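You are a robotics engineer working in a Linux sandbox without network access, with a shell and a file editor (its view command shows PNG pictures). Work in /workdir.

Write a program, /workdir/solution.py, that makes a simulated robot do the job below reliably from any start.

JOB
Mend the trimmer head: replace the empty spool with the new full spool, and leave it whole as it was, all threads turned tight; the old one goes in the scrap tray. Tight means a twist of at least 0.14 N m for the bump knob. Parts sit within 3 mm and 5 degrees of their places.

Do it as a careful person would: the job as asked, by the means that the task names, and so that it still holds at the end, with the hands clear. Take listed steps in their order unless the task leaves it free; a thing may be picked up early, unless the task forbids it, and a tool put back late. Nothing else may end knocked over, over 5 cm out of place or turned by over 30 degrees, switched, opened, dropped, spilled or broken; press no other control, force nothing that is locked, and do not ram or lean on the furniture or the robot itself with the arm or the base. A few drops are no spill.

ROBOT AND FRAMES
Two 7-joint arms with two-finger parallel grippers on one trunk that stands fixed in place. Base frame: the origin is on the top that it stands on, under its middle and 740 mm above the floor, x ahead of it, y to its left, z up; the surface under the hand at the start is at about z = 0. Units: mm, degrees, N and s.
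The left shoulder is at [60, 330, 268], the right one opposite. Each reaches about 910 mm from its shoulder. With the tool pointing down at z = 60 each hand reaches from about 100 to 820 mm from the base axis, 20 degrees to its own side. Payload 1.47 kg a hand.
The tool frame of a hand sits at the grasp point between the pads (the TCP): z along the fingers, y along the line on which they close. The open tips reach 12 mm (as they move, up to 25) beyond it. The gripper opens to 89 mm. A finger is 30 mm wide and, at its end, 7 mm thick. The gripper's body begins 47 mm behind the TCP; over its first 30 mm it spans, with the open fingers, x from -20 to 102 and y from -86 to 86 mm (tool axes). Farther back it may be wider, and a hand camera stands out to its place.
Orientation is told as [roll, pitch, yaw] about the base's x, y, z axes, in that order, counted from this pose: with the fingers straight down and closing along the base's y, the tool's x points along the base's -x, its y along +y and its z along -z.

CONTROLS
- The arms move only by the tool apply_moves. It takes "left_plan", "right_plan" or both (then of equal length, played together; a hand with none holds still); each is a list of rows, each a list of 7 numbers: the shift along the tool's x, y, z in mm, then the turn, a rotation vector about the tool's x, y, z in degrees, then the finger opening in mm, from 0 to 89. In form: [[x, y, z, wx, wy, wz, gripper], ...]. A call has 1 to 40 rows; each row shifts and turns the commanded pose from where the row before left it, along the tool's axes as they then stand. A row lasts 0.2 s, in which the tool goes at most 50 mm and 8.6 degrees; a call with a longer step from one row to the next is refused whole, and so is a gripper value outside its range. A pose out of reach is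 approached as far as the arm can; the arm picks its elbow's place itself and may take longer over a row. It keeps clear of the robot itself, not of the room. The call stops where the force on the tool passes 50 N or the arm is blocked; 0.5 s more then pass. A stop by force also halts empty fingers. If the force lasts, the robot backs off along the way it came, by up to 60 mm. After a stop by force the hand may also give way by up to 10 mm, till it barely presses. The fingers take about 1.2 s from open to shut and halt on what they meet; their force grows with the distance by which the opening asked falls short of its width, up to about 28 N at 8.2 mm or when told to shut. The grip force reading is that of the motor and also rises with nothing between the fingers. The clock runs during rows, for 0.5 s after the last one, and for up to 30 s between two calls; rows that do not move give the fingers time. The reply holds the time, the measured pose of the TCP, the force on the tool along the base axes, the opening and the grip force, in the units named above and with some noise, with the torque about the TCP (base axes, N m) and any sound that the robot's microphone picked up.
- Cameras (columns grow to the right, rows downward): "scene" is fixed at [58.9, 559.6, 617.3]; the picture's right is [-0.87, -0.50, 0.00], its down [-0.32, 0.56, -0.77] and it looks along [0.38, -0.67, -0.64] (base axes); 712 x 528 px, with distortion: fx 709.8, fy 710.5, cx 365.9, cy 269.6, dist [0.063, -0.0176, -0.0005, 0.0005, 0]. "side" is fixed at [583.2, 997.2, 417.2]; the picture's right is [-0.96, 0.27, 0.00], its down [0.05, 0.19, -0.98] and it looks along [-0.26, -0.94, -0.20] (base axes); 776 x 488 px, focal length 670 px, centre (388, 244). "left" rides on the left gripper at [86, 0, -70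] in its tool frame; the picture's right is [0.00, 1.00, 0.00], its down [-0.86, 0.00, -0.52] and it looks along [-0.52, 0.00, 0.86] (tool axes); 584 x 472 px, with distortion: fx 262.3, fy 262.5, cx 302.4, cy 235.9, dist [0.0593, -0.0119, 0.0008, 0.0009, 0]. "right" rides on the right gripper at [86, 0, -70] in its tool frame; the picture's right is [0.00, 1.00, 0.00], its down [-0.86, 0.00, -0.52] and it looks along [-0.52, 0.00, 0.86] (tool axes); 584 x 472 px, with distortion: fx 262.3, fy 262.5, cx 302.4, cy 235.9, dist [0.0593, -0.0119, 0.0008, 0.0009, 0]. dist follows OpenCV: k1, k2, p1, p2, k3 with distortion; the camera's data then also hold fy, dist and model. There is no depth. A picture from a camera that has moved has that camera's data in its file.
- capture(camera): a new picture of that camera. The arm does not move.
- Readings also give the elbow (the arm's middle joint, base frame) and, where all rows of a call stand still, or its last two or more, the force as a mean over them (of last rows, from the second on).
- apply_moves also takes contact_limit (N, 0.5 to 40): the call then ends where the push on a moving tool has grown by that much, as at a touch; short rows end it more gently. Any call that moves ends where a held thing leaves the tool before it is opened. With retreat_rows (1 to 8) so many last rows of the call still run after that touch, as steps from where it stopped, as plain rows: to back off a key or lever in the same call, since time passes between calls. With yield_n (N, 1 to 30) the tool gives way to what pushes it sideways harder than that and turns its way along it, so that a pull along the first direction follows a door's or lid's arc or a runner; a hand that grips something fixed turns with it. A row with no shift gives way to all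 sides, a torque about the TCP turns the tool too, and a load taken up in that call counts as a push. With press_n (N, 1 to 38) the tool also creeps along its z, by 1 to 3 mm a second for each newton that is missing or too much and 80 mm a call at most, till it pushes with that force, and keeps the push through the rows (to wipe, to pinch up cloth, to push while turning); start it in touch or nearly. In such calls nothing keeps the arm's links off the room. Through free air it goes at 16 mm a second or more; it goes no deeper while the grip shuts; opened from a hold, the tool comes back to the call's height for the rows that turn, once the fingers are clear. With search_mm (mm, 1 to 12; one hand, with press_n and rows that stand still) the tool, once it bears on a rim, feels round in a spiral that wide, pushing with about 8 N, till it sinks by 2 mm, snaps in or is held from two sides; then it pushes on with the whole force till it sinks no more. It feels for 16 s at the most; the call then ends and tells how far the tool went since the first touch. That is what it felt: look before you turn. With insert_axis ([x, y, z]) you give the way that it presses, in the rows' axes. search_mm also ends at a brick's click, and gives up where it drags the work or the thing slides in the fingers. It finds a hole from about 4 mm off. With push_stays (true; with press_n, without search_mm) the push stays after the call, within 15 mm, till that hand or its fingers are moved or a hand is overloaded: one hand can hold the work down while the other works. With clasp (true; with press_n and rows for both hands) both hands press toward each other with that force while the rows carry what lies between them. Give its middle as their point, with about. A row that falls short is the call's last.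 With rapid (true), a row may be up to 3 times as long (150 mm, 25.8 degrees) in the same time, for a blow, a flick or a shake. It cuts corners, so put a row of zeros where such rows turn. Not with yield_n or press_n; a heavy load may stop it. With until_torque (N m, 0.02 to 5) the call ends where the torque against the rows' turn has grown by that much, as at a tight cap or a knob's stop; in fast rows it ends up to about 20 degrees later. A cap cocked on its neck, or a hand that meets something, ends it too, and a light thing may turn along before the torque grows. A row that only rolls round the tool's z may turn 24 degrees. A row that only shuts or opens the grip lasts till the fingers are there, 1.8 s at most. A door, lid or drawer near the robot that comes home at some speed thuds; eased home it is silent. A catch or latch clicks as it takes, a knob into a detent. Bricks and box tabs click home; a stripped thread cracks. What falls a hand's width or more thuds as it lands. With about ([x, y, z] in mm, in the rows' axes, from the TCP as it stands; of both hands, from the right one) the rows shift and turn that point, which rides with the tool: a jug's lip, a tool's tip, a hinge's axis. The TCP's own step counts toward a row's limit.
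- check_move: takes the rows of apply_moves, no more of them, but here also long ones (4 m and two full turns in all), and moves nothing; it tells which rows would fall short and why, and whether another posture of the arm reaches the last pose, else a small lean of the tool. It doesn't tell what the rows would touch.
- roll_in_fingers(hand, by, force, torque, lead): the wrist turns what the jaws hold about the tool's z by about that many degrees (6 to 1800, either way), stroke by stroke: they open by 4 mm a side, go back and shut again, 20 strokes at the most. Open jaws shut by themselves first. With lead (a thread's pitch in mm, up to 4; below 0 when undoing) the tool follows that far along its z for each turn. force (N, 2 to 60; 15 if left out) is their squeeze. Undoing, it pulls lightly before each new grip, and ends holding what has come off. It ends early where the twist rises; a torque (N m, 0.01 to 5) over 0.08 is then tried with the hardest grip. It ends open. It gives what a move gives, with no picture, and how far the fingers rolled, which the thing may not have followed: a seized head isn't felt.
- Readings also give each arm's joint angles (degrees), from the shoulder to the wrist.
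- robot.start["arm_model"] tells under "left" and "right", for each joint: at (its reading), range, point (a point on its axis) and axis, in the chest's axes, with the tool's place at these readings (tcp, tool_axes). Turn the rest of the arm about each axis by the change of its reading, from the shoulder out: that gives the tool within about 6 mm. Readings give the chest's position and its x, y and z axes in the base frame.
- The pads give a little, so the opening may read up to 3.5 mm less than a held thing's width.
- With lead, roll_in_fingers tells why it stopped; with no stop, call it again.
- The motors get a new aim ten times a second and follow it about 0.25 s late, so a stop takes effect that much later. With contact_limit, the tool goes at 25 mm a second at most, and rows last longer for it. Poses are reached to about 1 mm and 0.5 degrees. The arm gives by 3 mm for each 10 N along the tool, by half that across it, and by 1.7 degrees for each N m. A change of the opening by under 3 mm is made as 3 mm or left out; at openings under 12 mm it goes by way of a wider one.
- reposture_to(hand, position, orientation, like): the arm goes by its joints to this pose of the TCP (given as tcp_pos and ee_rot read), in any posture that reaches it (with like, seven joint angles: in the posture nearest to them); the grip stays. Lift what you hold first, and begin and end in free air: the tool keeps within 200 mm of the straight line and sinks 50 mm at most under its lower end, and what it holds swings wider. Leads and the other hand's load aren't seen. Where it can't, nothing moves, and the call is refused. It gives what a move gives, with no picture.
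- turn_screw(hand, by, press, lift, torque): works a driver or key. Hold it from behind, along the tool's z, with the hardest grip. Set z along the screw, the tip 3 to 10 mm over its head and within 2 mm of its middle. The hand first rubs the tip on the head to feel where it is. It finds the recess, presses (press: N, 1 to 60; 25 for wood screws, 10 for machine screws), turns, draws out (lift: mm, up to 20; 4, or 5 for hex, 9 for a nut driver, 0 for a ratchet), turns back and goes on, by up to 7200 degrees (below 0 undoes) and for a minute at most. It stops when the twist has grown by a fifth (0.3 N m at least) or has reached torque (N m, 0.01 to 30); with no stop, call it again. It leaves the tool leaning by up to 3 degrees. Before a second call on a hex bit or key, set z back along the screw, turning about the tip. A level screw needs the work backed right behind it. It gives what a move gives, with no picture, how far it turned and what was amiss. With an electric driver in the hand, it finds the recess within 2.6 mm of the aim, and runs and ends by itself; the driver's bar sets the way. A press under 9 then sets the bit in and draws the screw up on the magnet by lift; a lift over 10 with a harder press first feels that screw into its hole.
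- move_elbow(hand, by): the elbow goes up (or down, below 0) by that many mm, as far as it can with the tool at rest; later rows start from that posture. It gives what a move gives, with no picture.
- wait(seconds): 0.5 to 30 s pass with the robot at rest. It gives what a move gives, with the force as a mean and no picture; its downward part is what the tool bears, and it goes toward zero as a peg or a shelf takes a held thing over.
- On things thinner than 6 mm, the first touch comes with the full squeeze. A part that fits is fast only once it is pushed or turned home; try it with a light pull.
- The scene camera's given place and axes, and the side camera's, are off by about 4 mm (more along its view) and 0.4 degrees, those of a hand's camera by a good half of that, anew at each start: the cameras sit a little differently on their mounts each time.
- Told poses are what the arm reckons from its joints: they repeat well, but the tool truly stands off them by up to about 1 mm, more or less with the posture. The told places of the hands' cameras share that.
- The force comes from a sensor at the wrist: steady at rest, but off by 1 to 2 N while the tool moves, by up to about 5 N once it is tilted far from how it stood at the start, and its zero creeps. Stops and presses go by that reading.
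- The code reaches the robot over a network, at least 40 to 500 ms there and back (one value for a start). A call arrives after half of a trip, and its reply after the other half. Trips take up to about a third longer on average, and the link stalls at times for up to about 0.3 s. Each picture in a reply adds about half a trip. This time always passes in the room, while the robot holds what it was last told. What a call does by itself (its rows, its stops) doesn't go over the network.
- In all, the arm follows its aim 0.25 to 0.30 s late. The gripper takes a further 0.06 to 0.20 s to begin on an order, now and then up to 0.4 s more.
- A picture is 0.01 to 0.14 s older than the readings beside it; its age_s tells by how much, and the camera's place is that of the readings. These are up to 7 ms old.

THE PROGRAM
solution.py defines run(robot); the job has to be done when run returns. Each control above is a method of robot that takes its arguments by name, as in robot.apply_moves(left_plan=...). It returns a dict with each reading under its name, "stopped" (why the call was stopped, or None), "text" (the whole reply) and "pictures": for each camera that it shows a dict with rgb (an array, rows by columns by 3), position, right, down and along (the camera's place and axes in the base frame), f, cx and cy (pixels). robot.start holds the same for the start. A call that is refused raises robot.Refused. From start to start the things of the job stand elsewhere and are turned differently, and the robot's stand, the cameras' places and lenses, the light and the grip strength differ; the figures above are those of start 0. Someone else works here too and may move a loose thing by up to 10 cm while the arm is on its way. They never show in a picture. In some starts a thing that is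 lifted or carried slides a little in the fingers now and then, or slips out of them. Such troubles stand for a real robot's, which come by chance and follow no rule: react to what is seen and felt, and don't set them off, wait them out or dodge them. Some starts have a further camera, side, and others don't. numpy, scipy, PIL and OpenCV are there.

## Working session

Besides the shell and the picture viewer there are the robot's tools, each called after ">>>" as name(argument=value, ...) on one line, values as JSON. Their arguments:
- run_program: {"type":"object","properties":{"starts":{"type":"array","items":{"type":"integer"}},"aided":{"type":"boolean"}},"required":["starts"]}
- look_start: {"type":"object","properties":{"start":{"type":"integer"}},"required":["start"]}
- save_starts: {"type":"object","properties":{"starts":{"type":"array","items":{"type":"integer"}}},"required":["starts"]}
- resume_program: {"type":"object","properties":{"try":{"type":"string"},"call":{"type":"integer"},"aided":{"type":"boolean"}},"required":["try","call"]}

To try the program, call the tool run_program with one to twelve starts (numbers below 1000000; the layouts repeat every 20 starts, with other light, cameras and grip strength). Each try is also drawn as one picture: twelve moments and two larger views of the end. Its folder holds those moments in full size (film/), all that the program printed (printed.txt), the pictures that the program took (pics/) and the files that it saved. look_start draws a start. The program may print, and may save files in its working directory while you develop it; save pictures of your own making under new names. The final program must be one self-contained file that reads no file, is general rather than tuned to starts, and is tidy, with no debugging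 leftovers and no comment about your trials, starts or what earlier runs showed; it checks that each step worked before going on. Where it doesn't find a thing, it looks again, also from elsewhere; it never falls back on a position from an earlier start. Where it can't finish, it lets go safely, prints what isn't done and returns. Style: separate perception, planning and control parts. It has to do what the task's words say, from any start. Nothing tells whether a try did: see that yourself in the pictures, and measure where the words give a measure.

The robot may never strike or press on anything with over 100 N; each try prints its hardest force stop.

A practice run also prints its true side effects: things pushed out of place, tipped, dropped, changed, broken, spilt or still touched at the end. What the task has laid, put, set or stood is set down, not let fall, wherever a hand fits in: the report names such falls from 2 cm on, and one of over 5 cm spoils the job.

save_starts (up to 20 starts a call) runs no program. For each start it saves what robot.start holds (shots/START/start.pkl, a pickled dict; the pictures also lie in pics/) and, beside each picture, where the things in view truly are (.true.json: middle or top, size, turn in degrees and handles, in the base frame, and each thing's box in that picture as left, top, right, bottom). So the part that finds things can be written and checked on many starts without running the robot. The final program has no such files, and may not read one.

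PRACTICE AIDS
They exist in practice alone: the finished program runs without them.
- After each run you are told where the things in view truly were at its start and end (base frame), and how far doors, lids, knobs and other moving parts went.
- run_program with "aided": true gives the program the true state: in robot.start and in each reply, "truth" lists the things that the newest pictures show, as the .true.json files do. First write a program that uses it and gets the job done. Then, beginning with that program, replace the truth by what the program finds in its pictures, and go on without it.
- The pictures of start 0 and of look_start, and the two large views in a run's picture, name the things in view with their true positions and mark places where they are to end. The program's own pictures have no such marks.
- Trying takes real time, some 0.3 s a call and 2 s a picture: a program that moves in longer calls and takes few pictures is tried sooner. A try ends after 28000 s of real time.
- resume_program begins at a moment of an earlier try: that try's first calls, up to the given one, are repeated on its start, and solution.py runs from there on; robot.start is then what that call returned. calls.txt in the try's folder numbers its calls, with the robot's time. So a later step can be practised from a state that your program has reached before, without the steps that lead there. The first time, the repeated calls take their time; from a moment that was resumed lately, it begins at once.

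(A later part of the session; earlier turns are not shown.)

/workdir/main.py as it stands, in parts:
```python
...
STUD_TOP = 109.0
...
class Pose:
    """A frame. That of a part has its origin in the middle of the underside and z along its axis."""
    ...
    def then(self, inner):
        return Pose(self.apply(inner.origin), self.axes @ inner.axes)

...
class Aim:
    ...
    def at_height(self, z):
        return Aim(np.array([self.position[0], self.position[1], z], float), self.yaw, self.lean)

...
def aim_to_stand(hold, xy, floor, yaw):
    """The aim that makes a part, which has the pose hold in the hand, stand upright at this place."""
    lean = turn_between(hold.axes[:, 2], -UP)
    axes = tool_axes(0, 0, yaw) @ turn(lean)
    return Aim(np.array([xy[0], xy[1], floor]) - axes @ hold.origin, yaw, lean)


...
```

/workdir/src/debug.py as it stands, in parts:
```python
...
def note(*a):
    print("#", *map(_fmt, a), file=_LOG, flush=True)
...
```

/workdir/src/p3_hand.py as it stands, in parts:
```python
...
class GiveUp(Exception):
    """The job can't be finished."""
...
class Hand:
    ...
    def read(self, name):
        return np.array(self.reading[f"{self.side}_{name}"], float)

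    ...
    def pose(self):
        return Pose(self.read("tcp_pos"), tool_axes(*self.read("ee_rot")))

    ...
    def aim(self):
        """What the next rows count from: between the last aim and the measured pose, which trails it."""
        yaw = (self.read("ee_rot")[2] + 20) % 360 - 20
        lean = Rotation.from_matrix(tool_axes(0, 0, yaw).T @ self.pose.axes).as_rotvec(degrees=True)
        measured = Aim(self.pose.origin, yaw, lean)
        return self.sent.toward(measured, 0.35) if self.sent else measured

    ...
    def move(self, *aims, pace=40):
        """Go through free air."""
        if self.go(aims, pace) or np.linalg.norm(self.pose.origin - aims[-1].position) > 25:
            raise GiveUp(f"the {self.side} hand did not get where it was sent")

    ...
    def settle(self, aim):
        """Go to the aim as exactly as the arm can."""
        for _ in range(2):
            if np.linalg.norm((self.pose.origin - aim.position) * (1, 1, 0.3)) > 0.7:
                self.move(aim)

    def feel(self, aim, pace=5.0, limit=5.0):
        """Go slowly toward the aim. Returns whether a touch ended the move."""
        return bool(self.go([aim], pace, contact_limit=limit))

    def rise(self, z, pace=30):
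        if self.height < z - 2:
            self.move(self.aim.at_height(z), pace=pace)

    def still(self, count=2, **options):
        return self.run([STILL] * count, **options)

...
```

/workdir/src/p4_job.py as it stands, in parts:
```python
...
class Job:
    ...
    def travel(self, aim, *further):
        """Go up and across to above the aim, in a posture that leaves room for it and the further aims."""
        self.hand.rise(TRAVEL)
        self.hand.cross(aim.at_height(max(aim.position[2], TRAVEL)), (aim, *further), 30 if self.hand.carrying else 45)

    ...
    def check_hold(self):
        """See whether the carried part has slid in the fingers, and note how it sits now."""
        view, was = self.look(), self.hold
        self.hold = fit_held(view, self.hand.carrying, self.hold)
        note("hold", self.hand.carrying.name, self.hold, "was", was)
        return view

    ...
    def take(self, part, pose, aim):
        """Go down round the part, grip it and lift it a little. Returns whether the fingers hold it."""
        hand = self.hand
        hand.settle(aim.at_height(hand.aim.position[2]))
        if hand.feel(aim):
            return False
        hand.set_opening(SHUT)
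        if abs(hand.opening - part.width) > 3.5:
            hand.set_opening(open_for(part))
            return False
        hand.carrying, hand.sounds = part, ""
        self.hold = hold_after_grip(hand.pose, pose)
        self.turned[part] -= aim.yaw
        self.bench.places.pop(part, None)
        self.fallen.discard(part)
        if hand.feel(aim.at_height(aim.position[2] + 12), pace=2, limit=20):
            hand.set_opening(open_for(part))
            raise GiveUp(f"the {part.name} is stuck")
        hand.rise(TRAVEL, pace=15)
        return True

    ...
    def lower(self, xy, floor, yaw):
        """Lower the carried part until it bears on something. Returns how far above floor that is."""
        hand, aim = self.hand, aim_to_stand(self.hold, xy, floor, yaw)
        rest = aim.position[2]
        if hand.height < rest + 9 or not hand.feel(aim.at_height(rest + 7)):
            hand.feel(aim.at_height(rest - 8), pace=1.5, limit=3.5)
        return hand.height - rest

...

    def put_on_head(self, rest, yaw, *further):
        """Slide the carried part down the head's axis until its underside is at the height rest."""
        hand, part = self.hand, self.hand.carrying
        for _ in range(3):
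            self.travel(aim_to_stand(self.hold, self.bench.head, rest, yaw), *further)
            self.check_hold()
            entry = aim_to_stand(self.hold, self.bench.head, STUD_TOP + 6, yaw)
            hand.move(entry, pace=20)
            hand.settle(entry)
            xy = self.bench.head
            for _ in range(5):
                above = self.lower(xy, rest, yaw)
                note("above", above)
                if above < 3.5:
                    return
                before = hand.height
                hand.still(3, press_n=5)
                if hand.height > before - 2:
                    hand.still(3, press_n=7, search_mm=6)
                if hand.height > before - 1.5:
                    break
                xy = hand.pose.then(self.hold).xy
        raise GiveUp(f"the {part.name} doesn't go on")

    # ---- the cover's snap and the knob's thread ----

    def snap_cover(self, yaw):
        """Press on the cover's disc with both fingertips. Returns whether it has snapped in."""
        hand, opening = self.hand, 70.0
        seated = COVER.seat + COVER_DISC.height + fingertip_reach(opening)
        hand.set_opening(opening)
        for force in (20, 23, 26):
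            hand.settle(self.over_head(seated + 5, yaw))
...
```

```bash
cd /workdir; cat src/p1_perception.py; cat src/debug.py src/cfg.py src/drop.py
```

```text
# ======================================================================================
# Perception
# ======================================================================================

CELL = 4.0
GRID_X, GRID_Y = np.meshgrid(np.arange(-40, 640, CELL), np.arange(-660, 460, CELL), indexing="ij")
RING_ANGLES = np.linspace(0, 2 * np.pi, 72, endpoint=False)
TALL = 400.0                # height assumed for whatever is neither bare table nor a known thing
CERTAIN = 0.5               # score from which a fit counts as the part


def ring(radius, height):
    return np.stack([radius * np.cos(RING_ANGLES), radius * np.sin(RING_ANGLES),
                     np.full(len(RING_ANGLES), float(height))], -1)


def rim_points(part, pose):
    return pose.apply(np.vstack([ring(radius, height) for radius, height in part.profile]))


def is_possible(part, pose):
    """Whether the part would be neither in the table nor in the robot."""
    return rim_points(part, pose)[:, 2].min() > -5 and all(np.linalg.norm(pose.xy - xy) > r for xy, r in ROBOT_FEET)


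def sample(image, pixels, outside=0.0):
    """The image's values at pixel positions, interpolated."""
    return ndimage.map_coordinates(image, [pixels[..., 1], pixels[..., 0]], output=np.float32,
                                   order=1, cval=outside)


def fill_hull(mask, pixels):
    hull = cv2.convexHull(np.round(np.clip(pixels, -4000, 4000) * 16).astype(np.int32))
    cv2.fillConvexPoly(mask, hull, 1, shift=4)


def log_colour(rgb, blur):
    return np.log(cv2.GaussianBlur(rgb.astype(np.float32), (0, 0), blur) + 6)


def greenness(logs):
    return logs[..., 1] - (logs[..., 0] + logs[..., 2]) / 2


def table_tint(rgb):
    """The table's colour, less its brightness, from a picture that is mostly table."""
    logs = log_colour(rgb, 1.5)[:rgb.shape[0] // 2].reshape(-1, 3)
    green = greenness(logs)
    level = np.percentile(green, 75)
    for _ in range(3):
        table = abs(green - level) < 0.03
        level = np.median(green[table])
    return np.median(logs[table] - logs[table, 1:2], axis=0)


class View:
    """A picture of the hand camera, with its colours taken relative to the table's."""

    def __init__(self, picture, hand, opening, tint, mount):
        self.rgb, self.hand, self.opening, self.tint = picture["rgb"], hand, opening, tint
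        u, _, vt = np.linalg.svd(np.array([picture["right"], picture["down"], picture["along"]], float).T)
        self.told = Pose(np.array(picture["position"], float), u @ vt)
        self.focal = np.array([picture["f"], picture.get("fy", picture["f"])], float)
        self.centre = np.array([picture["cx"], picture["cy"]], float)
        self.distortion = np.array(picture.get("dist", np.zeros(5)), float)
        self.set_mount(mount)

    def set_mount(self, mount):
        """Correct the told place of the camera by a shift and a turn in its own axes."""
        self.camera = self.told.then(Pose(np.asarray(mount[:3], float), turn(mount[3:])))

    def project(self, points):
        local = (np.asarray(points, float) - self.camera.origin) @ self.camera.axes
        x, y = np.moveaxis(np.clip(local[..., :2] / np.maximum(local[..., 2:], 1), -2, 2), -1, 0)
        k1, k2, p1, p2, k3 = self.distortion
        r2 = x * x + y * y
        gain = 1 + r2 * (k1 + r2 * (k2 + r2 * k3))
        return np.stack([x * gain + 2 * p1 * x * y + p2 * (r2 + 2 * x * x),
                         y * gain + p1 * (r2 + 2 * y * y) + 2 * p2 * x * y], -1) * self.focal + self.centre

    def pixels_per_mm(self, point):
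        return self.focal[0] / max((point - self.camera.origin) @ self.camera.axes[:, 2], 1)

    def from_above(self, image, height):
        """The image laid on the grid, as if all that it shows were at this height."""
        return sample(image, self.project(np.stack([GRID_X, GRID_Y, np.full_like(GRID_X, height)], -1)))

    @cached_property
    def unhidden(self):
        """1 where the hand's own fingers and body are not in the way."""
        hidden = np.zeros(self.rgb.shape[:2], np.uint8)
        inner, tip = self.opening / 2, fingertip_reach(self.opening)
        links = (((12, -1, 8, tip + 1), (17, -1, 13, tip - 35)),
                 ((17, -1, 20, tip - 22), (24, -1, 46, tip - 62)))
        for side in (-1, 1):
            for sections in links:
                corners = [(x, side * (inner + y), z) for depth, near, far, z in sections
                           for x in (-depth, depth) for y in (near, far)]
                fill_hull(hidden, self.project(self.hand.apply(corners)))
        hidden[int(self.project(self.hand.apply((0, 0, -36)))[1]):] = 1
        return 1 - cv2.dilate(hidden, np.ones((5, 5), np.uint8))

    @cached_property
    def exposure(self):
        """The logarithm of the table's colour in this picture."""
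        logs = log_colour(self.rgb, 1.5) - self.tint
        table = (abs(greenness(logs)) < 0.03) & (abs(logs[..., 0] - logs[..., 2]) < 0.12) & (self.unhidden > 0)
        return self.tint + (np.percentile(logs[table, 1], 60) if table.sum() > 2000 else np.log(140))

    @cached_property
    def masks(self):
        """For each colour, 1 at the pixels that have it."""
        logs = log_colour(self.rgb, 1.2) - self.exposure
        red, light, blue = logs[..., 0] - logs[..., 1], logs[..., 1], logs[..., 2] - logs[..., 1]
        green = greenness(logs)
        neutral = (green < -0.04) & (abs(red - blue) < 0.15)
        masks = {"table": (green > -0.04) & (green < 0.07) & (abs(red - blue) < 0.2) & (light > -1.0),
                 "orange": red > 0.42,
                 "green": (green > 0.09) & (red < 0.0),
                 "blue": (blue - red > 0.13) & (green < -0.04) & (light < 0.4),
                 "black": neutral & (light < -0.55),
                 "grey": neutral & (light > -1.1) & (light < 0.3)}
        return {name: (mask * self.unhidden).astype(np.float32) for name, mask in masks.items()}

    @cached_property
    def contrasts(self):
        """For each colour, an image that steps down by about 1 at the edge of a part of that colour."""
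        red, green, blue = np.moveaxis(np.exp(log_colour(self.rgb, 0.7) - self.exposure), -1, 0)
        return {"orange": (red - green) / 0.6,
                "green": np.minimum(green - (red + blue) / 2, 0.2) / 0.2,
                "black": -np.minimum(red, 1.1) / 0.5,
                "grey": np.minimum((red + blue) / 2 - green, 0.08) / 0.06,
                "light": green / 0.6}

    def silhouette(self, part, pose):
        mask = np.zeros(self.rgb.shape[:2], np.uint8)
        rings = [self.project(pose.apply(ring(r, z))) for r, z in part.profile]
        for lower, upper in zip(rings, rings[1:]):
            fill_hull(mask, np.vstack([lower, upper]))
        return mask


@dataclass
class Edges:
    """Points on a part's rims, and the edges that a view shows near them."""
    view: View
    points: np.ndarray      # in the part's frame
    normals: np.ndarray     # in the picture
    pixels: np.ndarray
    expected: int           # how many points should have shown an edge

    def misfit(self, pose):
        return np.sum((self.view.project(pose.apply(self.points)) - self.pixels) * self.normals, axis=1)


def trace_edges(view, part, pose, reach):
    """Look across the part's outline and the rim of its bore for edges, up to reach pixels off."""
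    silhouette = view.silhouette(part, pose)
    rims = [(r, z, view.contrasts[part.colour], False) for r, z in part.profile]
    top_shows = (view.camera.origin - pose.apply((0, 0, part.height))) @ pose.axes[:, 2] > 0
    if part.bore and top_shows:
        rims.append((part.bore, part.height, -view.contrasts["orange" if part is COVER else "light"], True))
    offsets = np.arange(-reach - 1, reach + 1.01, 0.5)
    found, expected = [], 0
    for radius, height, contrast, is_bore in rims:
        points = ring(radius, height)
        pixels = view.project(pose.apply(points))
        along = np.roll(pixels, -1, 0) - np.roll(pixels, 1, 0)
        normals = along[:, ::-1] * (1, -1) / np.maximum(np.linalg.norm(along, axis=1, keepdims=True), 1e-6)
        normals *= np.sign(np.sum(normals * (pixels - pixels.mean(0))))
        lines = pixels[:, None] + offsets[:, None] * normals[:, None]
        shows = sample(view.unhidden, lines).min(1) > 0.9
        if not is_bore:
            shows &= sample(silhouette, pixels + 1.5 * normals) < 0.3
        values = sample(contrast, lines)
        steps = values[:, :-4] - values[:, 4:]
        best = np.clip(np.argmax(steps * (1 - 0.3 * (offsets[2:-2] / reach) ** 2), axis=1), 1, steps.shape[1] - 2)
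        before, peak, after = (steps[np.arange(len(best)), best + i] for i in (-1, 0, 1))
        between = np.clip((before - after) / np.minimum(2 * (before - 2 * peak + after), -1e-6), -1, 1)
        edge = pixels + (offsets[2:-2][best] + 0.5 * between)[:, None] * normals
        keep = shows & (peak > 0.15)
        expected += int(shows.sum())
        found.append((points[keep], normals[keep], edge[keep]))
    return Edges(view, *(np.vstack(column) for column in zip(*found)), expected)


@dataclass
class Fit:
    pose: Pose
    outline: float      # share of the outline that lies on an edge
    fill: float         # share of the silhouette that has the part's colour
    seen: float         # share of the silhouette that the hand doesn't hide

    @property
    def score(self):
        return self.outline * self.fill


def judge(views, part, pose):
    """How well the views bear out that the part has this pose."""
    outline, fill, seen = [], [], []
    for view in views:
        edges = trace_edges(view, part, pose, 3)
        outline.append(np.sum(abs(edges.misfit(pose)) < 1.2) / max(edges.expected, 30))
        inside = cv2.erode(view.silhouette(part, pose), np.ones((3, 3), np.uint8))
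        seen.append(np.sum(inside * view.unhidden) / max(inside.sum(), 1))
        if part.bore:
            hole = np.zeros_like(inside)
            fill_hull(hole, view.project(pose.apply(ring(part.bore + 1, part.height))))
            inside[hole > 0] = 0
        fill.append(np.sum(inside * view.masks[part.colour]) / max(np.sum(inside * view.unhidden), 1))
    return Fit(pose, float(np.mean(outline)), float(np.mean(fill)), float(np.mean(seen)))


def nudged(pose, step, frame):
    """The pose shifted and turned by a six-vector, along and about the axes of frame."""
    return Pose(pose.origin + frame @ step[:3], turn(frame @ step[3:]) @ pose.axes)


def fit_pose(views, part, guess, spread, frame=np.eye(3)):
    """Fit the part's rims to the edges. spread: how far each of the six freedoms may be off."""
    spread = np.asarray(spread, float)
    step = np.zeros(6)
    for reach_mm in (max(spread[:3]), max(spread[:3]) / 2, 2, 1):
        pose = nudged(guess, step * spread, frame)
        traces = [trace_edges(view, part, pose, np.clip(reach_mm * view.pixels_per_mm(pose.origin), 2.5, 25))
                  for view in views]

        def residuals(trial):
            moved = nudged(guess, trial * spread, frame)
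            return np.concatenate([edges.misfit(moved) for edges in traces] + [trial])

        step = least_squares(residuals, step, loss="cauchy", f_scale=max(0.5, reach_mm / 3), max_nfev=15).x
    return judge(views, part, nudged(guess, step * spread, frame))


def best_of(fits):
    return max(fits, key=lambda fit: fit.score, default=None)


def patch_match(view, colour, radius, height):
    """For each cell, how well the view shows a lone round patch of this colour there, at this height."""
    painted, shown = (view.from_above(image, height) for image in (view.masks[colour], view.unhidden))
    span = np.arange(-int(radius / CELL) - 5, int(radius / CELL) + 6) * CELL
    distance = np.hypot(*np.meshgrid(span, span))
    disc, surround = distance < radius - 2, abs(distance - radius - 12) < 6

    def share(image, region):
        return cv2.filter2D(image, -1, (region / region.sum()).astype(np.float32))

    return share(painted, disc) / np.maximum(share(shown, disc), 0.7) - share(painted, surround)


def peaks_of(match, apart, count=4):
    peaks = np.argwhere((match == ndimage.maximum_filter(match, apart)) & (match > 0.25))
    return sorted(map(tuple, peaks), key=lambda peak: -match[peak])[:count]


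def find_upright(view, part, floor):
    """Fits of the part standing on a surface of this height."""
    widest = max(z for r, z in part.profile if r == part.radius)
    match = patch_match(view, part.colour, part.radius, floor + widest)
    return [fit_pose([view], part, Pose.upright((GRID_X[peak], GRID_Y[peak]), floor), (10, 10, 0, 0, 0, 0))
            for peak in peaks_of(match, int(part.radius / CELL))]


def overlap(views, part, pose):
    """How well the part's silhouettes cover the patches of its colour, from 0 to 1."""
    shares = []
    for view in views:
        inside = view.silhouette(part, pose) * view.unhidden
        near = cv2.dilate(inside, np.ones((21, 21), np.uint8))
        painted = view.masks[part.colour] * near
        shares.append(np.sum(painted * inside) / max(np.sum(np.maximum(painted, inside)), 1))
    return float(np.mean(shares))


def shows_socket(views, middle):
    """Whether the views show the dark threaded hole of the knob's underside round this point."""
    hole, face = (np.median([sample(view.contrasts["light"], view.project(middle + ring(radius, 0)))
                             for view in views]) for radius in (2, 11))
    note("socket", hole / max(face, 1e-6))
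    return hole < 0.7 * face


def fits_round(views, part, middle):
    """Fits of the part with its middle near this point: those that lie level, and those that lean."""
    def centred(lean):
        return Pose(middle - turn(lean)[:, 2] * 0.42 * part.height, turn(lean))

    leans = [centred(tilt * side) for tilt in (25, 55, 90, 125, 155) for side in ring(1, 0)[::6]]
    leans.sort(key=lambda pose: -overlap(views, part, pose))
    rough = [fit_pose(views, part, pose, (8, 8, 8, 15, 15, 0), pose.axes).pose
             for pose in leans[:5] + [centred((0, 0, 0)), centred((180, 0, 0))]]
    leaning = [fit_pose(views, part, pose, (3, 3, 3, 6, 6, 0), pose.axes) for pose in rough]
    x, y, _ = best_of(leaning).pose.apply((0, 0, part.height / 2))
    level = [best_of(fit_pose(views, part, Pose(np.array([x, y, floor + z]), turn(lean)), (6, 6, 0, 0, 0, 0))
                     for floor in (0, TRAY_FLOOR)) for z, lean in ((0, (0, 0, 0)), (part.height, (180, 0, 0)))]
    if part is KNOB:
        del level[0 if shows_socket(views, level[1].pose.origin) else 1]
    return level, leaning


def find_fallen(views, part, head, ground):
    """The best fit of the part lying anyhow, from views from several sides. Level poses count for more.

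    ground holds the height of what the part could lie on, for each cell.
    """
    heights = np.arange(12.0, 130, 10)
    match = np.stack([np.median([patch_match(view, part.colour, 0.9 * part.radius, z) for view in views], axis=0)
                      for z in heights], -1)
    known = ground < TALL
    highest = ndimage.maximum_filter(ground * known, int(2 * part.radius / CELL)) + part.radius + 6
    match = (match - 0.3 * ~known[..., None]) * (heights < highest[..., None])
    rated = [(0.2, fit_pose(views, part, Pose.upright(head, part.seat + 3), (1, 1, 8, 0, 0, 0)))]
    for i, j, k in peaks_of(match, (int(part.radius / CELL),) * 2 + (7,), count=3):
        middle = np.array([GRID_X[i, j], GRID_Y[i, j], heights[k]])
        showing = [view for view in views if judge([view], part, Pose.upright(middle, heights[k] - 10)).seen > 0.6]
        if len(showing) > 1:
            level, leaning = fits_round(showing, part, middle)
            rated += [(0.1, fit) for fit in level] + [(0, fit) for fit in leaning]
    rated = [(bonus, fit) for bonus, fit in rated if is_possible(part, fit.pose)]
    for bonus, fit in rated:
        note("   cand", bonus, fit.pose, fit.pose.tilt, fit)
    return max(rated, key=lambda entry: entry[0] + entry[1].score)[1]


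def fit_held(view, part, hold):
    """The part's pose in the hand, given what it was. Mostly it has stayed, or slid straight down."""
    hand = view.hand
    slid = best_of(fit_pose([view], part, hand.then(Pose(hold.origin + (0, 0, depth), hold.axes)),
                            (2, 1, 2, 0, 0, 0), hand.axes) for depth in (0, 4, 8, 12))
    free = fit_pose([view], part, slid.pose, (6, 1, 4, 0, 6, 0), hand.axes)
    note("held", part.name, hand.inverse().then(slid.pose), slid, hand.inverse().then(free.pose), free)
    if free.score > max(slid.score + 0.2, CERTAIN):
        return hand.inverse().then(free.pose)
    shift = hand.inverse().then(slid.pose).origin - hold.origin
    return Pose(hold.origin + shift * (abs(shift) > (3, 3, 2)) * (slid.score > 0.4), hold.axes)


def calibrate(views, guess):
    """The head's axis and the error of the camera's mount, from views of the cover from several sides."""
    spread = np.array([5, 5, 2, 2, 2, 0.25, 0.25, 0.25])
    step = np.zeros(8)

    def assume(trial):
        for view in views:
            view.set_mount((trial * spread)[2:])
        return Pose.upright(guess + (trial * spread)[:2], COVER.seat)

    for reach in (12, 5, 2.5):
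        traces = [trace_edges(view, COVER_DISC, assume(step), reach) for view in views]

        def residuals(trial):
            pose = assume(trial)
            return np.concatenate([edges.misfit(pose) for edges in traces] + [3 * trial])

        step = least_squares(residuals, step, loss="soft_l1", f_scale=reach / 5, max_nfev=20).x
    return judge(views, COVER_DISC, assume(step)), (step * spread)[2:]


@dataclass
class Tray:
    xy: np.ndarray
    yaw: float

    def local(self, x, y):
        """Points of the table along the tray's own sides, from its middle."""
        c, s = np.cos(np.radians(self.yaw)), np.sin(np.radians(self.yaw))
        dx, dy = x - self.xy[0], y - self.xy[1]
        return c * dx + s * dy, c * dy - s * dx

    def outside_by(self, x, y):
        return np.maximum(*np.abs(self.local(x, y))) - TRAY_HALF

    def shows_in(self, view):
        """Whether the view bears out that the tray stands here."""
        outside = self.outside_by(GRID_X, GRID_Y)
        blue, table = (view.from_above(view.masks[colour], TRAY_RIM / 2) > 0.5 for colour in ("blue", "table"))
        amiss = np.sum(table & (outside < -14)) + np.sum(blue & (abs(outside - 26) < 12))
        note("tray", np.sum(blue & (outside < 0)), amiss)
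        return amiss < 0.08 * np.sum(blue & (outside < 0))


def find_tray(view):
    """The blue square of the tray's size, or None."""
    blue = ndimage.binary_closing(view.from_above(view.masks["blue"], TRAY_RIM - 4) > 0.5, iterations=2)
    labels, count = ndimage.label(ndimage.binary_opening(ndimage.binary_fill_holes(blue), iterations=2))
    for label in range(1, count + 1):
        cells = np.stack([GRID_X[labels == label], GRID_Y[labels == label]], -1).astype(np.float32)
        middle, sides, yaw = cv2.minAreaRect(cells)
        square = max(abs(np.array(sides) - 2 * TRAY_HALF)) < 20
        if square and len(cells) * CELL ** 2 > 0.7 * sides[0] * sides[1]:
            return Tray(np.array(middle), yaw)
    return None




# ---- development logging ----
_LOG = open("log.txt", "w")
def _fmt(a):
    if isinstance(a, Pose): return f"{np.round(a.origin, 1)} ax{np.round(np.degrees(np.arcsin(a.axes[:2, 2])), 1)}"
    if isinstance(a, Fit): return f"o{a.outline:.2f} f{a.fill:.2f} s{a.seen:.2f}"
    if isinstance(a, (float, np.floating)): return f"{a:.2f}"
    if isinstance(a, np.ndarray): return str(np.round(a, 2))
    return str(a)
def note(*a):
    print("#", *map(_fmt, a), file=_LOG, flush=True)
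class _Spy:
    def __init__(s, robot):
        s.r = robot; s.start = robot.start; s.Refused = robot.Refused; s.n = 0; s.last = robot.start; s.shots = []
    def __getattr__(s, name):
        def call(**k):
            s.n += 1
            r = getattr(s.r, name)(**k)
            opts = {a: b for a, b in k.items() if not a.endswith("_plan") and a not in ("hand", "camera", "like", "orientation", "position")}
            if name == "capture":
                import pickle
                T = {t["name"]: t for t in r.get("truth", []) if "centre" in t}
                pic = r["pictures"][k["camera"]]
                s.shots.append(dict(n=s.n, cam={a: b for a, b in pic.items() if a != "rgb"}, truth=T, pos=s.last["right_tcp_pos"], rot=s.last["right_ee_rot"], w=s.last["right_width"]))
                pickle.dump(s.shots, open("shots.pkl", "wb"))
                line = f"pic{len(s.shots)} " + " ".join(f"{a.split()[0]}{[int(v) for v in T[a]['centre']]}t{T[a]['tilt']}y{T[a]['yaw']:.0f}" for a in ("bump knob", "spool cover", "empty spool", "full spool", "scrap tray") if a in T)
            elif name == "check_move":
                line = r["text"][:160].replace("\n", " ")
            else:
                s.last = r; h = "left" if "left_plan" in k else "right"
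                extra = [l[:230] for l in r["text"].split("\n") if not l.startswith(("left_", "right_", "chest", "clock", "head pan", "left joints", "right joints"))]
                line = f"t{r['clock']} r{len(k.get(h + '_plan', []))} {r[h + '_tcp_pos']} {r[h + '_ee_rot']} F{r[h + '_force']} Tz{r[h + '_ft_torque'][2]} w{r[h + '_width']} ey{r[h + '_elbow'][1]:.0f} {opts or ''} {extra or ''}"
            print(s.n, name[:5], line, file=_LOG, flush=True)
            return r
        return call
_run = run
def run(robot):
    _run(_Spy(robot))
DROP_PARTS = ("bump knob", "spool cover", "empty spool", "full spool"); DROP_SEED = 0; DROP_AT = (20, 400)

# ---- development: let parts fall on purpose ----
class _Dropper(_Spy):
    PARTS = DROP_PARTS
    def setup(s):
        import zlib
        s.rng = np.random.default_rng(zlib.crc32(s.start["pictures"]["right"]["rgb"].tobytes()) + DROP_SEED)
        s.carry = None; s.done = set()
    def apply_moves(s, **k):
        send = _Spy.__getattr__(s, "apply_moves")
        part = _JOB[0].hand.carrying if _JOB else None
        if part is None or "right_plan" not in k or _STEP[0] in s.done or part.name not in s.PARTS:
            s.carry = None
            return send(**k)
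        if s.carry is None:
            s.carry = s.rng.uniform(*DROP_AT)
        plan = k["right_plan"]
        for i, row in enumerate(plan):
            s.carry -= np.linalg.norm(row[:3])
            if s.carry < 0:
                s.done.add(_STEP[0])
                rows = [r for r in plan[:max(i - 1, 0)]] + [r[:6] + [part.width + 9] for r in plan[max(i - 1, 0):i + 3]]
                rows += [[0.0] * 6 + [part.width + 9]] * 2
                r = dict(send(**dict(k, right_plan=rows[:40])))
                r["stopped"] = "the held thing left the tool"
                return r
        return send(**k)
_JOB, _STEP = [], [None]
_init = Job.__init__
def _new(self, robot):
    _init(self, robot); _JOB.append(self)
Job.__init__ = _new
_note = note
def note(*a):
    if a[0] == "STEP": _STEP[0] = a[1]
    _note(*a)
def run(robot):
    spy = _Dropper(robot); spy.setup(); _run(spy)
```

```bash
cd /workdir; ls runs | tail -40; ls runs/026* | head -40; cat ev.py
```

```text
022_start71
022_start79
023_start100
023_start101
023_start102
023_start103
023_start104
023_start105
023_start106
023_start107
023_start108
023_start109
023_start110
023_start111
024_start112
024_start113
024_start114
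024_start115
024_start116
024_start117
024_start118
024_start119
024_start120
024_start121
024_start122
024_start142
025_start14
026_start114
026_start123
026_start124
026_start125
026_start126
026_start127
026_start128
026_start134
026_start135
026_start136
026_start142
026_start162
027_start114
runs/026_start114:
calls.txt
film
film.png
log.txt
pics
printed.txt
shots.pkl
solution.py

runs/026_start123:
calls.txt
film
film.png
log.txt
pics
printed.txt
shots.pkl
solution.py

runs/026_start124:
calls.txt
film
film.png
log.txt
pics
printed.txt
shots.pkl
solution.py

runs/026_start125:
calls.txt
film
film.png
log.txt
pics
printed.txt
shots.pkl
solution.py

"""summarise odd events in the logs of a run"""
import sys,glob,re,numpy as np
for f in sorted(glob.glob(f'runs/{sys.argv[1]}_*/log.txt')):
    out=[]; step=''
    for l in open(f):
        l=l.strip()
        if l.startswith('# STEP'): step=l[7:]
        if l.startswith('# hold'):
            m=re.findall(r'\[([^\]]*)\]',l); a,ax,b,bx=[np.array(x.split(),float) for x in m[:4]]
            o=float(l.split(' o')[-1].split()[0]) if ' o0' in l or ' o1' in l else 1
            if np.linalg.norm(a-b)>2.7 or np.linalg.norm(ax-bx)>4 or o<0.6: out.append(l[2:])
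        elif l.startswith('# free'):
            n,k=map(float,l.split()[2:4])
            if k>8+0.05*n or n<50: out.append(l[2:]+' in '+step)
        elif l.startswith('# above') and abs(float(l.split()[2]))>2.5: out.append(l[2:]+' in '+step)
        elif l.startswith('# twist'): 
            if float(l.split()[2])>0.7: out.append(l[2:])
        elif l.startswith('# !'): out.append(l[2:])
        elif 'heard' in l and not re.search('heard: (pop|snap)',l): out.append(l.split()[0]+' '+l[l.index('heard'):][:60])
        elif 'left the tool' in l and 'snap on' not in step: out.append(l.split()[0]+' slip in '+step)
        elif 'out of reach' in l or 'blocked' in l: out.append(l[:60]+' OUT OF REACH')
        elif ' repos' in l and not l.startswith('2 '): out.append(l.split()[0]+' repos')
    print(f.split('/')[1],'; '.join(out))
```

```bash
cd /workdir; grep -n "STEP" runs/026_start114/log.txt; sed -n '/STEP screw/,$p' runs/026_start114/log.txt | cut -c1-330 | head -70
```

```text
1:# STEP find the things
10:# STEP measure the head
21:# STEP take off the knob
120:# STEP take off the cover
144:# STEP scrap the empty spool
166:# STEP put in the full spool
197:# STEP snap on the cover
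236:# STEP screw the knob tight
# STEP screw the knob tight
203 apply t324.8 r1 [257.9, -50.3, 180.0] [-0.1, 0.2, 160.0] F[0.7, 0.1, 0.3] Tz0.0 w66.8 ey-185  
204 check every row is in reach
205 apply t327.3 r4 [153.3, 74.4, 180.5] [-0.2, -0.1, 159.9] F[0.4, 0.2, 0.0] Tz0.0 w66.8 ey-204  
206 captu pic20 
207 check every row is in reach
208 apply t329.2 r2 [153.5, 74.4, 180.4] [-0.2, -0.2, 174.9] F[0.4, 0.3, 0.1] Tz-0.01 w66.8 ey-210  
209 apply t334.7 r24 [153.0, 75.0, 59.6] [-0.2, -0.2, 174.8] F[0.6, 0.1, 0.1] Tz0.0 w66.8 ey-198 {'contact_limit': 5.0} 
210 captu pic21 
211 apply t336.2 r1 [151.5, 74.4, 60.0] [0.4, -0.1, 174.8] F[0.5, -0.1, -0.1] Tz-0.01 w66.8 ey-198  
212 apply t337.1 r1 [152.1, 75.6, 60.2] [0.0, 0.3, 174.9] F[0.8, 0.2, -0.1] Tz-0.01 w66.8 ey-199  
213 apply t339.2 r7 [151.8, 75.3, 24.7] [0.0, 0.2, 174.9] F[0.7, 0.2, -0.1] Tz0.0 w66.8 ey-185 {'contact_limit': 5.0} 
214 apply t341.4 r1 [151.8, 75.0, 25.3] [-0.2, -0.1, 175.1] F[0.7, 0.5, 0.5] Tz0.01 w48.3 ey-186  
215 apply t343.6 r7 [151.7, 74.6, 36.9] [-0.2, -0.1, 175.1] F[0.6, 0.3, -0.4] Tz-0.01 w48.3 ey-193 {'contact_limit': 20} 
216 apply t347.0 r10 [151.0, 75.4, 180.0] [-0.1, 0.0, 175.1] F[0.5, 0.2, 0.0] Tz0.0 w48.3 ey-253  
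217 apply t349.2 r6 [215.6, 0.7, 179.9] [0.2, -0.4, -140.0] F[0.4, 0.5, -0.4] Tz-0.01 w48.3 ey-288  
218 repos t350.3 r0 [215.6, 0.7, 180.2] [0.1, -0.2, -140.1] F[0.9, 0.3, -0.4] Tz0.0 w48.3 ey-258  
219 repos t351.4 r0 [215.9, 0.5, 180.0] [0.0, -0.3, -140.1] F[0.7, 0.2, -0.1] Tz0.0 w48.3 ey-234  
220 apply t352.9 r4 [257.6, -51.3, 179.9] [0.1, -0.2, -110.0] F[0.4, -0.1, -0.4] Tz0.0 w48.3 ey-252  
221 captu pic22 
# held bump knob [-0.8  0.2 25.7] ax[-0.1  0. ] o0.96 f0.96 s0.91 [-0.4  0.3 25.4] ax[-0.9  0. ] o0.96 f0.96 s0.90
# hold bump knob [ 0.2  0.  25.3] ax[-0.1  0. ] was [ 0.2 -0.  25.3] ax[-0.1  0. ]
222 apply t354.5 r2 [257.8, -50.7, 140.5] [0.2, 0.0, -109.8] F[1.0, 0.2, 0.1] Tz-0.01 w48.3 ey-244  
223 apply t355.4 r1 [257.9, -50.7, 135.7] [0.1, 0.0, -109.7] F[0.7, -0.5, -0.3] Tz0.0 w48.3 ey-243 {'contact_limit': 5.0} 
224 apply t356.7 r10 [257.6, -51.1, 134.2] [0.0, 0.0, -109.7] F[0.4, -0.2, 0.5] Tz-0.01 w48.3 ey-243 {'contact_limit': 3.5} ["stopped in row 3 (right hand): the force on the tool changed by as much as was asked; the commanded pose now lies on the row's line, as far along as the tool got"]
# above 4.90
225 apply t358.0 r3 [257.7, -51.1, 134.1] [0.0, 0.0, -109.7] F[-0.9, -1.4, 5.6] Tz-0.01 w48.3 ey-243 {'press_n': 5} 
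226 apply t361.8 r3 [257.5, -51.3, 134.1] [0.2, 0.6, -110.3] F[0.8, 0.2, 0.4] Tz-0.01 w48.3 ey-246 {'press_n': 7, 'search_mm': 6} ['the right tool went since the first touch: [-0.1, -0.2, 0.0]', 'stopped in row 3 (right hand): it sank and bears again, or is held from two sides; the commanded pose is now the measured one']
227 apply t362.9 r2 [256.8, -53.6, 138.5] [0.0, 0.5, -110.3] F[0.2, -0.7, -0.5] Tz-0.02 w48.3 ey-249  ['stops so far: 1, the hardest at 56 N', 'stopped in row 2 (right hand): the force on the tool passed its limit at 56 N (the readings are from after the stop); the commanded pose is now the measured one']
228 check every row is in reach
229 apply t364.3 r2 [256.5, -53.9, 141.0] [0.4, 0.8, -110.2] F[0.1, 0.7, 2.6] Tz0.04 w46.9 ey-252  ['stops so far: 2, the hardest at 69 N', 'stopped in row 2 (right hand): the force on the tool passed its limit at 69 N (the readings are from after the stop); the commanded pose is now the measured one']
230 apply t365.5 r40 [256.6, -53.9, 141.4] [0.3, 0.7, -110.2] F[1.3, 0.0, 1.1] Tz0.02 w46.5 ey-252 {'contact_limit': 5.0} ['stops so far: 2, the hardest at 69 N', "stopped in row 2 (right hand): the force on the tool changed by as much as was asked; the commanded pose now lies on the row's line, as far along as the tool got"]
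231 apply t366.8 r1 [256.5, -53.9, 140.3] [0.2, 0.7, -110.2] F[0.6, 0.2, 0.5] Tz0.0 w64.0 ey-252  ['stops so far: 2, the hardest at 69 N']
232 apply t367.9 r2 [256.7, -54.0, 180.7] [0.3, 0.8, -110.2] F[0.8, 0.3, -0.2] Tz0.0 w64.0 ey-261  ['stops so far: 2, the hardest at 69 N']
233 apply t369.4 r4 [257.3, -54.3, 329.9] [0.4, 0.8, -110.2] F[0.6, 0.6, 0.1] Tz-0.02 w64.0 ey-265  ['stops so far: 2, the hardest at 69 N']
```

```bash
cd /workdir; python3 - <<'EOF'
p='src/p4_job.py'
s=open(p).read()
old=s[s.index("    def put_on_head(self"):s.index("    # ---- the cover's snap")]
new='''    def slide_down(self, rest, yaw):
        """Lower the carried part over the stud, easing it past what it catches on. Returns whether it got to rest."""
        hand, xy = self.hand, self.bench.head
        for _ in range(5):
            above = self.lower(xy, rest, yaw)
            note("above", above)
            if above < 3.5:
                return True
            before = hand.height
            hand.still(3, press_n=5)
            if hand.height > before - 2:
                self.check_hold()
                if hand.pose.then(self.hold).origin[2] < rest + 3.5:
                    return True
                hand.still(3, press_n=7, search_mm=6)
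            if hand.height > before - 1.5:
                break
            xy = hand.pose.then(self.hold).xy
        return False

    def put_on_head(self, rest, yaw, *further):
        """Bring the carried part down the head's axis until its underside is at the height rest, or it is caught."""
        hand, part = self.hand, self.hand.carrying
        for _ in range(3):
            self.travel(aim_to_stand(self.hold, self.bench.head, rest, yaw), *further)
            self.check_hold()
            entry = aim_to_stand(self.hold, self.bench.head, STUD_TOP + 6, yaw)
            hand.move(entry, pace=20)
            hand.settle(entry)
            if self.slide_down(rest, yaw) or not hand.lifts(12):
                return
        raise GiveUp(f"the {part.name} doesn't go on")

'''
s=s.replace(old,new)
s=s.replace('''        if hand.feel(aim.at_height(aim.position[2] + 12), pace=2, limit=20):
''','''        if not hand.lifts(12):
''')
open(p,'w').write(s)
p='src/p3_hand.py'
s=open(p).read()
s=s.replace('''    def rise(self, z, pace=30):''','''    def lifts(self, distance):
        """Raise what the fingers hold with care. Returns whether it came along that far."""
        return not self.feel(self.aim.at_height(self.height + distance), pace=2, limit=20)

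    def rise(self, z, pace=30):''')
open(p,'w').write(s)
open('src/slide.py','w').write('''
# ---- development: make the program believe that the part sits higher in the fingers than it does ----
_slide_down = Job.slide_down
def _wrong(self, rest, yaw):
    if self.hand.carrying not in _DONE:
        _DONE.add(self.hand.carrying)
        self.hold = Pose(self.hold.origin - (0, 0, 5.5), self.hold.axes)
    return _slide_down(self, rest, yaw)
_DONE = set()
Job.slide_down = _wrong
''')
EOF
python3 build.py debug.py slide.py && python3 -c "import ast;ast.parse(open('solution.py').read())"
```

```text
(no output)
```

>>> run_program(starts=[114,103], aided=true)

```text
start 114: the program ran to its end; ended at 557 s after 337 calls; force stops 0; side effects: none; picture: runs/028_start114/film.png
truly, at the start (base frame, mm): full spool middle [174.0, 155.0, 26.0], turned 158.0 degrees; spool cover middle [258.0, -50.0, 81.0], turned -90.0 degrees; bump knob middle [258.0, -50.0, 108.0], turned -90.0 degrees; scrap top [318.0, -250.0, 4.0], turned -90.0 degrees; scrap tray middle [318.0, -250.0, 16.0], turned -90.0 degrees; trimmer head leaflet middle [529.0, 6.0, 133.0], turned -92.0 degrees; air filter pod middle [354.0, 335.0, 28.0], turned -90.0 degrees; carburetor middle [272.0, 329.0, 32.0], turned -90.0 degrees
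truly, at the end (base frame, mm): full spool middle [259.0, -50.0, 70.0], turned 155.0 degrees; spool cover middle [258.0, -50.0, 81.0], turned -90.0 degrees; bump knob middle [258.0, -50.0, 108.0], turned -6.0 degrees; empty spool middle [316.0, -243.0, 30.0], turned -135.0 degrees; scrap top [318.0, -250.0, 4.0], turned -90.0 degrees; trimmer head leaflet middle [529.0, 6.0, 133.0], turned -92.0 degrees; small spark plug middle [270.0, 421.0, 39.0], turned -90.0 degrees; scrap tray middle [318.0, -250.0, 16.0], turned -90.0 degrees; reed block middle [354.0, 417.0, 28.0], turned -90.0 degrees; finned head middle [393.0, 535.0, 12.0], turned 0.0 degrees; plug cap middle [270.0, 377.0, 30.0], turned -90.0 degrees; engine leaflet middle [566.0, 610.0, 133.0], turned -90.0 degrees; cap nut middle [222.0, 429.0, 20.0], turned -90.0 degrees; cylinder barrel middle [393.0, 675.0, 27.0], turned -180.0 degrees; cap nut middle [222.0, 393.0, 20.0], turned -90.0 degrees; air filter pod middle [354.0, 335.0, 28.0], turned -90.0 degrees
The spool is changed and the knob is tight.

start 103: the program ran to its end; ended at 284 s after 165 calls; force stops 0; side effects: none; picture: runs/028_start103/film.png
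truly, at the start (base frame, mm): full spool middle [179.0, 184.0, 26.0], turned 63.0 degrees; spool cover middle [258.0, -50.0, 81.0], turned -90.0 degrees; bump knob middle [258.0, -50.0, 108.0], turned -90.0 degrees; scrap top [318.0, -250.0, 4.0], turned -90.0 degrees; trimmer head leaflet middle [516.0, -128.0, 133.0], turned -88.0 degrees; scrap tray middle [318.0, -250.0, 16.0], turned -90.0 degrees; air filter pod middle [354.0, 335.0, 28.0], turned -90.0 degrees; carburetor middle [272.0, 329.0, 32.0], turned -90.0 degrees; cap nut middle [222.0, 321.0, 20.0], turned -90.0 degrees
truly, at the end (base frame, mm): full spool middle [82.0, 164.0, 26.0], turned 69.0 degrees; spool cover middle [280.0, 108.0, 13.0], turned -120.0 degrees; bump knob middle [152.0, 77.0, 12.0], turned 55.0 degrees; scrap top [318.0, -250.0, 4.0], turned -90.0 degrees; cap nut middle [222.0, 321.0, 20.0], turned -90.0 degrees; carburetor middle [272.0, 329.0, 32.0], turned -90.0 degrees; cap nut middle [222.0, 357.0, 20.0], turned -90.0 degrees; plug cap middle [270.0, 377.0, 30.0], turned -90.0 degrees; cap nut middle [222.0, 393.0, 20.0], turned -90.0 degrees; air filter pod middle [354.0, 335.0, 28.0], turned -90.0 degrees; small spark plug middle [270.0, 421.0, 39.0], turned -90.0 degrees; reed block middle [354.0, 417.0, 28.0], turned -90.0 degrees; finned head middle [393.0, 535.0, 12.0], turned 0.0 degrees; cap nut middle [222.0, 429.0, 20.0], turned -90.0 degrees; engine leaflet middle [566.0, 610.0, 133.0], turned -90.0 degrees
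Stopped: the full spool is out of reach. Not done: put in the full spool; snap on the cover; screw the knob tight.
```

```bash
cd /workdir; python3 ev.py 028; sed -n '/STEP put in the full/,$p' runs/028_start103/log.txt | cut -c1-260 | head -40; sed -n '/STEP put in the full/,$p' runs/028_start114/log.txt | grep -E "^#|captu" | cut -c1-220 | head -80
```

```text
028_start103 hold bump knob [ 0.   0.  22.8] ax[0. 0.] was [ 0.  0. 20.] ax[0. 0.]
028_start114 hold bump knob [ 0.   0.  26.3] ax[0. 0.] was [ 0.   0.  20.5] ax[0. 0.]; 109 repos; 110 repos; 134 slip in scrap the empty spool; ! lost empty spool [258.7 -49.9 180.5] ax[-0.1  0. ]; ! fallen empty spool [257.8 -49.7  45.8] ax[0. 0.] 0.00 o0.66 f0.93 s1.00; hold empty spool [ 0.   0.  59.9] ax[0.1 0. ] was [ 0.   0.  53.5] ax[0.1 0. ]; above 5.00 in put in the full spool; hold full spool [ 0.8  0.  50.8] ax[-0.1  0. ] was [ 0.8  0.  47.7] ax[-0.1  0. ]; 209 repos; 210 repos; above 6.10 in snap on the cover; hold spool cover [ 0.4  0.  35.3] ax[-0.1  0. ] was [ 0.4 -0.  28.8] ax[-0.1  0. ]; 242 repos; 243 repos; above 4.90 in screw the knob tight; hold bump knob [ 5.1  0.  22.4] ax[-0.2 -0. ] was [ 1.  -0.  19.5] ax[-0.2 -0. ]; twist 0.91 68.20
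# STEP put in the full spool
139 apply t261.4 r1 [317.2, -248.7, 179.6] [-0.1, 0.3, 119.9] F[0.2, -0.3, 0.3] Tz-0.01 w59.1 ey-188  
140 check every row is in reach
141 apply t264.9 r11 [178.4, 182.8, 181.6] [-0.1, -0.1, 160.1] F[0.4, -0.1, 0.3] Tz0.0 w59.1 ey-158  
142 captu pic12 bump[152, 77, 12]t0y55 spool[280, 108, 13]t0y-120 full[179, 184, 26]t0y63
143 check every row is in reach
144 apply t267.0 r1 [178.2, 184.1, 180.6] [-0.2, -0.2, 160.1] F[0.3, -0.6, 0.0] Tz0.0 w59.1 ey-160  
145 apply t271.7 r19 [178.5, 183.6, 87.5] [0.0, -0.2, 160.1] F[0.3, -0.4, 0.6] Tz0.0 w59.1 ey-142 {'contact_limit': 5.0} 
146 captu pic13 bump[152, 77, 12]t0y55 spool[280, 108, 13]t0y-120 full[82, 164, 26]t0y69
147 check every row is in reach
148 apply t274.3 r4 [179.0, 183.8, 180.1] [-0.2, -0.2, 160.1] F[0.2, -0.4, 0.3] Tz-0.01 w59.1 ey-172  
149 apply t275.4 r1 [178.9, 184.6, 179.4] [-0.1, -0.2, 160.1] F[0.0, -0.3, 0.3] Tz-0.01 w59.1 ey-170  
150 captu pic14 bump[152, 77, 12]t0y55 spool[280, 108, 13]t0y-120 full[82, 164, 26]t0y69
151 check right hand would fall short: row 3, 4, 5, 6, 7 (row 3: the arm would meet the other arm; short by 5.0 mm and 2.0 degrees; no clear posture reaches the last pose
152 check right hand would fall short: row 4, 5, 6, 7, 8, 9 (row 4: the arm would meet the other arm; short by 6.0 mm and 4.0 degrees; no clear posture reaches the last p
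153 check right hand would fall short: row 5, 6, 7, 8, 9 (row 5: the arm would meet the other arm; short by 7.0 mm and 4.0 degrees; no clear posture reaches the last pose
154 check right hand would fall short: row 3, 4, 5 (row 3: the arm would meet the other arm; short by 9.0 mm and 3.0 degrees; no clear posture reaches the last pose from 
155 check right hand would fall short: row 1, 2 (row 1: the arm would meet the other arm; short by 59.0 mm and 0.0 degrees; no clear posture reaches the last pose from he
156 check right hand would fall short: row 1, 2, 3 (row 1: the arm would meet the other arm; short by 6.0 mm and 1.0 degrees; no clear posture reaches the last pose from 
157 check right hand would fall short: row 1, 2, 3 (row 1: the arm would meet the other arm; short by 9.0 mm and 1.0 degrees; no clear posture reaches the last pose from 
158 check right hand would fall short: row 2, 3, 4, 5 (row 2: the arm would meet the other arm; short by 6.0 mm and 2.0 degrees; no clear posture reaches the last pose fr
159 check right hand would fall short: row 4, 5, 6, 7 (row 4: the arm would meet the other arm; short by 7.0 mm and 3.0 degrees; no clear posture reaches the last pose fr
160 check right hand would fall short: row 6, 7, 8, 9, 10, 11 (row 6: the arm would meet the other arm; short by 8.0 mm and 6.0 degrees; no clear posture reaches the last
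161 check right hand would fall short: row 5, 6, 7, 8, 9, 10, 11 (row 5: the arm would meet the other arm; short by 9.0 mm and 7.0 degrees; no clear posture reaches the l
162 check right hand would fall short: row 6, 7, 8, 9, 10, 11, 12, 13 (row 6: the arm would meet the other arm; short by 8.0 mm and 8.0 degrees; no clear posture reaches 
163 check right hand would fall short: row 7, 8, 9, 10, 11, 12, 13 (row 7: the arm would meet the other arm; short by 11.0 mm and 10.0 degrees; no clear posture reaches t
164 apply t282.4 r1 [178.9, 184.6, 179.5] [-0.1, -0.2, 160.1] F[0.1, -0.5, 0.5] Tz-0.01 w77.1 ey-170  
165 apply t284.2 r4 [178.7, 183.8, 330.0] [-0.1, 0.0, 160.0] F[0.3, -0.4, 0.4] Tz0.0 w77.1 ey-190  
# STEP put in the full spool
165 captu pic16 bump[151, 76, 12]t0y-80 spool[295, 108, 13]t0y-90 full[174, 155, 26]t0y158
169 captu pic17 bump[151, 76, 12]t0y-80 spool[295, 108, 13]t0y-90 full[174, 155, 26]t0y158
177 captu pic18 bump[151, 76, 12]t0y-80 spool[295, 108, 13]t0y-90 empty[316, -243, 30]t0y-135 full[259, -50, 152]t0y158 scrap[318, -250, 16]t0y-90
# held full spool [ 2.3  0.4 51.7] ax[-0.1 -0. ] o0.90 f0.82 s0.81 [ 2.4  0.4 51.8] ax[-0.4 -0. ] o0.90 f0.82 s0.82
# hold full spool [ 0.8  0.  53.2] ax[-0.1  0. ] was [ 0.8 -0.  53.2] ax[-0.1  0. ]
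# above 5.00
182 captu pic19 bump[151, 76, 12]t0y-80 spool[295, 108, 13]t0y-90 empty[316, -243, 30]t0y-135 full[259, -50, 70]t0y158 scrap[318, -250, 16]t0y-90
# held full spool [ 2.1  0.5 52.1] ax[-0.1  0. ] o0.46 f0.76 s0.82 [-4.6  0.4 55.4] ax[3. 0.] o0.29 f0.79 s0.80
# hold full spool [ 0.8  0.  47.7] ax[-0.1  0. ] was [ 0.8  0.  47.7] ax[-0.1  0. ]
187 captu pic20 bump[151, 76, 12]t0y-80 spool[295, 108, 13]t0y-90 empty[316, -243, 30]t0y-135 full[258, -50, 153]t0y158 scrap[318, -250, 16]t0y-90
# held full spool [ 2.3  0.2 50.8] ax[-0.1  0. ] o0.86 f0.80 s0.81 [ 2.5  0.2 51.1] ax[-0.7  0. ] o0.90 f0.81 s0.81
# hold full spool [ 0.8  0.  50.8] ax[-0.1  0. ] was [ 0.8  0.  47.7] ax[-0.1  0. ]
# above 2.02
195 captu pic21 bump[151, 76, 12]t0y-80 spool[295, 108, 13]t0y-90 empty[316, -243, 30]t0y-135 full[258, -50, 70]t0y155 scrap[318, -250, 16]t0y-90
# seen full spool [257.9 -50.5  43.8] ax[0. 0.] o0.44 f0.99 s1.00
# STEP snap on the cover
199 captu pic22 bump[151, 76, 12]t0y-80 spool[295, 108, 13]t0y-90 full[258, -50, 70]t0y155 scrap[318, -250, 16]t0y-90
203 captu pic23 bump[151, 76, 12]t0y-80 spool[295, 108, 13]t0y-90 full[258, -50, 70]t0y155 scrap[318, -250, 16]t0y-90
212 captu pic24 bump[151, 76, 12]t0y-80 spool[259, -50, 158]t0y-90 empty[316, -243, 30]t0y-135 full[258, -50, 70]t0y155 scrap[318, -250, 16]t0y-90
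# held spool cover [ 1.2 -0.1 35.7] ax[-0.1 -0. ] o0.96 f0.99 s0.83 [ 1.3 -0.1 35.6] ax[-0.3 -0. ] o0.96 f0.99 s0.83
# hold spool cover [ 0.4 -0.  34.3] ax[-0.1  0. ] was [ 0.4 -0.  34.3] ax[-0.1  0. ]
# above 6.10
217 captu pic25 bump[151, 76, 12]t0y-80 spool[259, -50, 82]t0y-90 empty[316, -243, 30]t0y-135 full[259, -50, 70]t0y155 scrap[318, -250, 16]t0y-90
# held spool cover [ 1.3  0.3 35.3] ax[-0.1  0. ] o0.85 f0.99 s0.83 [ 1.4  0.3 35.1] ax[-0.5  0. ] o0.95 f0.99 s0.83
# hold spool cover [ 0.4  0.  35.3] ax[-0.1  0. ] was [ 0.4 -0.  28.8] ax[-0.1  0. ]
# cover touch 1.60
228 captu pic26 bump[151, 76, 12]t0y-80 spool[258, -50, 81]t0y-90 empty[316, -243, 30]t0y-135 full[259, -50, 70]t0y155 scrap[318, -250, 16]t0y-90
# seen spool cover [257.9 -50.5  67.8] ax[0. 0.] o0.99 f1.00 s1.00
# STEP screw the knob tight
232 captu pic27 bump[151, 76, 12]t0y-80 spool[258, -50, 81]t0y-90 full[259, -50, 70]t0y155
236 captu pic28 bump[151, 76, 12]t0y-80 spool[258, -50, 81]t0y-90 full[259, -50, 70]t0y155 scrap[318, -250, 16]t0y-90
245 captu pic29 bump[259, -50, 166]t0y-5 spool[258, -50, 81]t0y-90 empty[316, -243, 30]t0y-135 full[259, -50, 70]t0y155 scrap[318, -250, 16]t0y-90
# held bump knob [ 0.  -0.  25.2] ax[-0.2 -0. ] o0.92 f0.97 s0.90 [ 0.1 -0.  25.2] ax[-0.3 -0. ] o0.92 f0.97 s0.90
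# hold bump knob [ 1. -0. 25.] ax[-0.2 -0. ] was [ 1. -0. 25.] ax[-0.2 -0. ]
# above 4.90
250 captu pic30 bump[258, -50, 115]t0y-5 spool[258, -50, 81]t0y-90 empty[316, -243, 30]t0y-135 full[259, -50, 70]t0y155 scrap[318, -250, 16]t0y-90
# held bump knob [ 5.1  0.4 22.4] ax[-0.2  0. ] o0.71 f0.78 s0.88 [ 4.   0.4 23.3] ax[ 2. -0.] o0.73 f0.78 s0.89
# hold bump knob [ 5.1  0.  22.4] ax[-0.2 -0. ] was [ 1.  -0.  19.5] ax[-0.2 -0. ]
# pull True -0.40
# twist 0.91 68.20
# turns 5.96 6.50
335 captu pic31 bump[258, -50, 108]t0y-6 spool[258, -50, 81]t0y-90 empty[316, -243, 30]t0y-135 full[259, -50, 70]t0y155 scrap[318, -250, 16]t0y-90
# seen bump knob [257.9 -50.5  95. ] ax[0. 0.] o0.66 f0.83 s1.00
```

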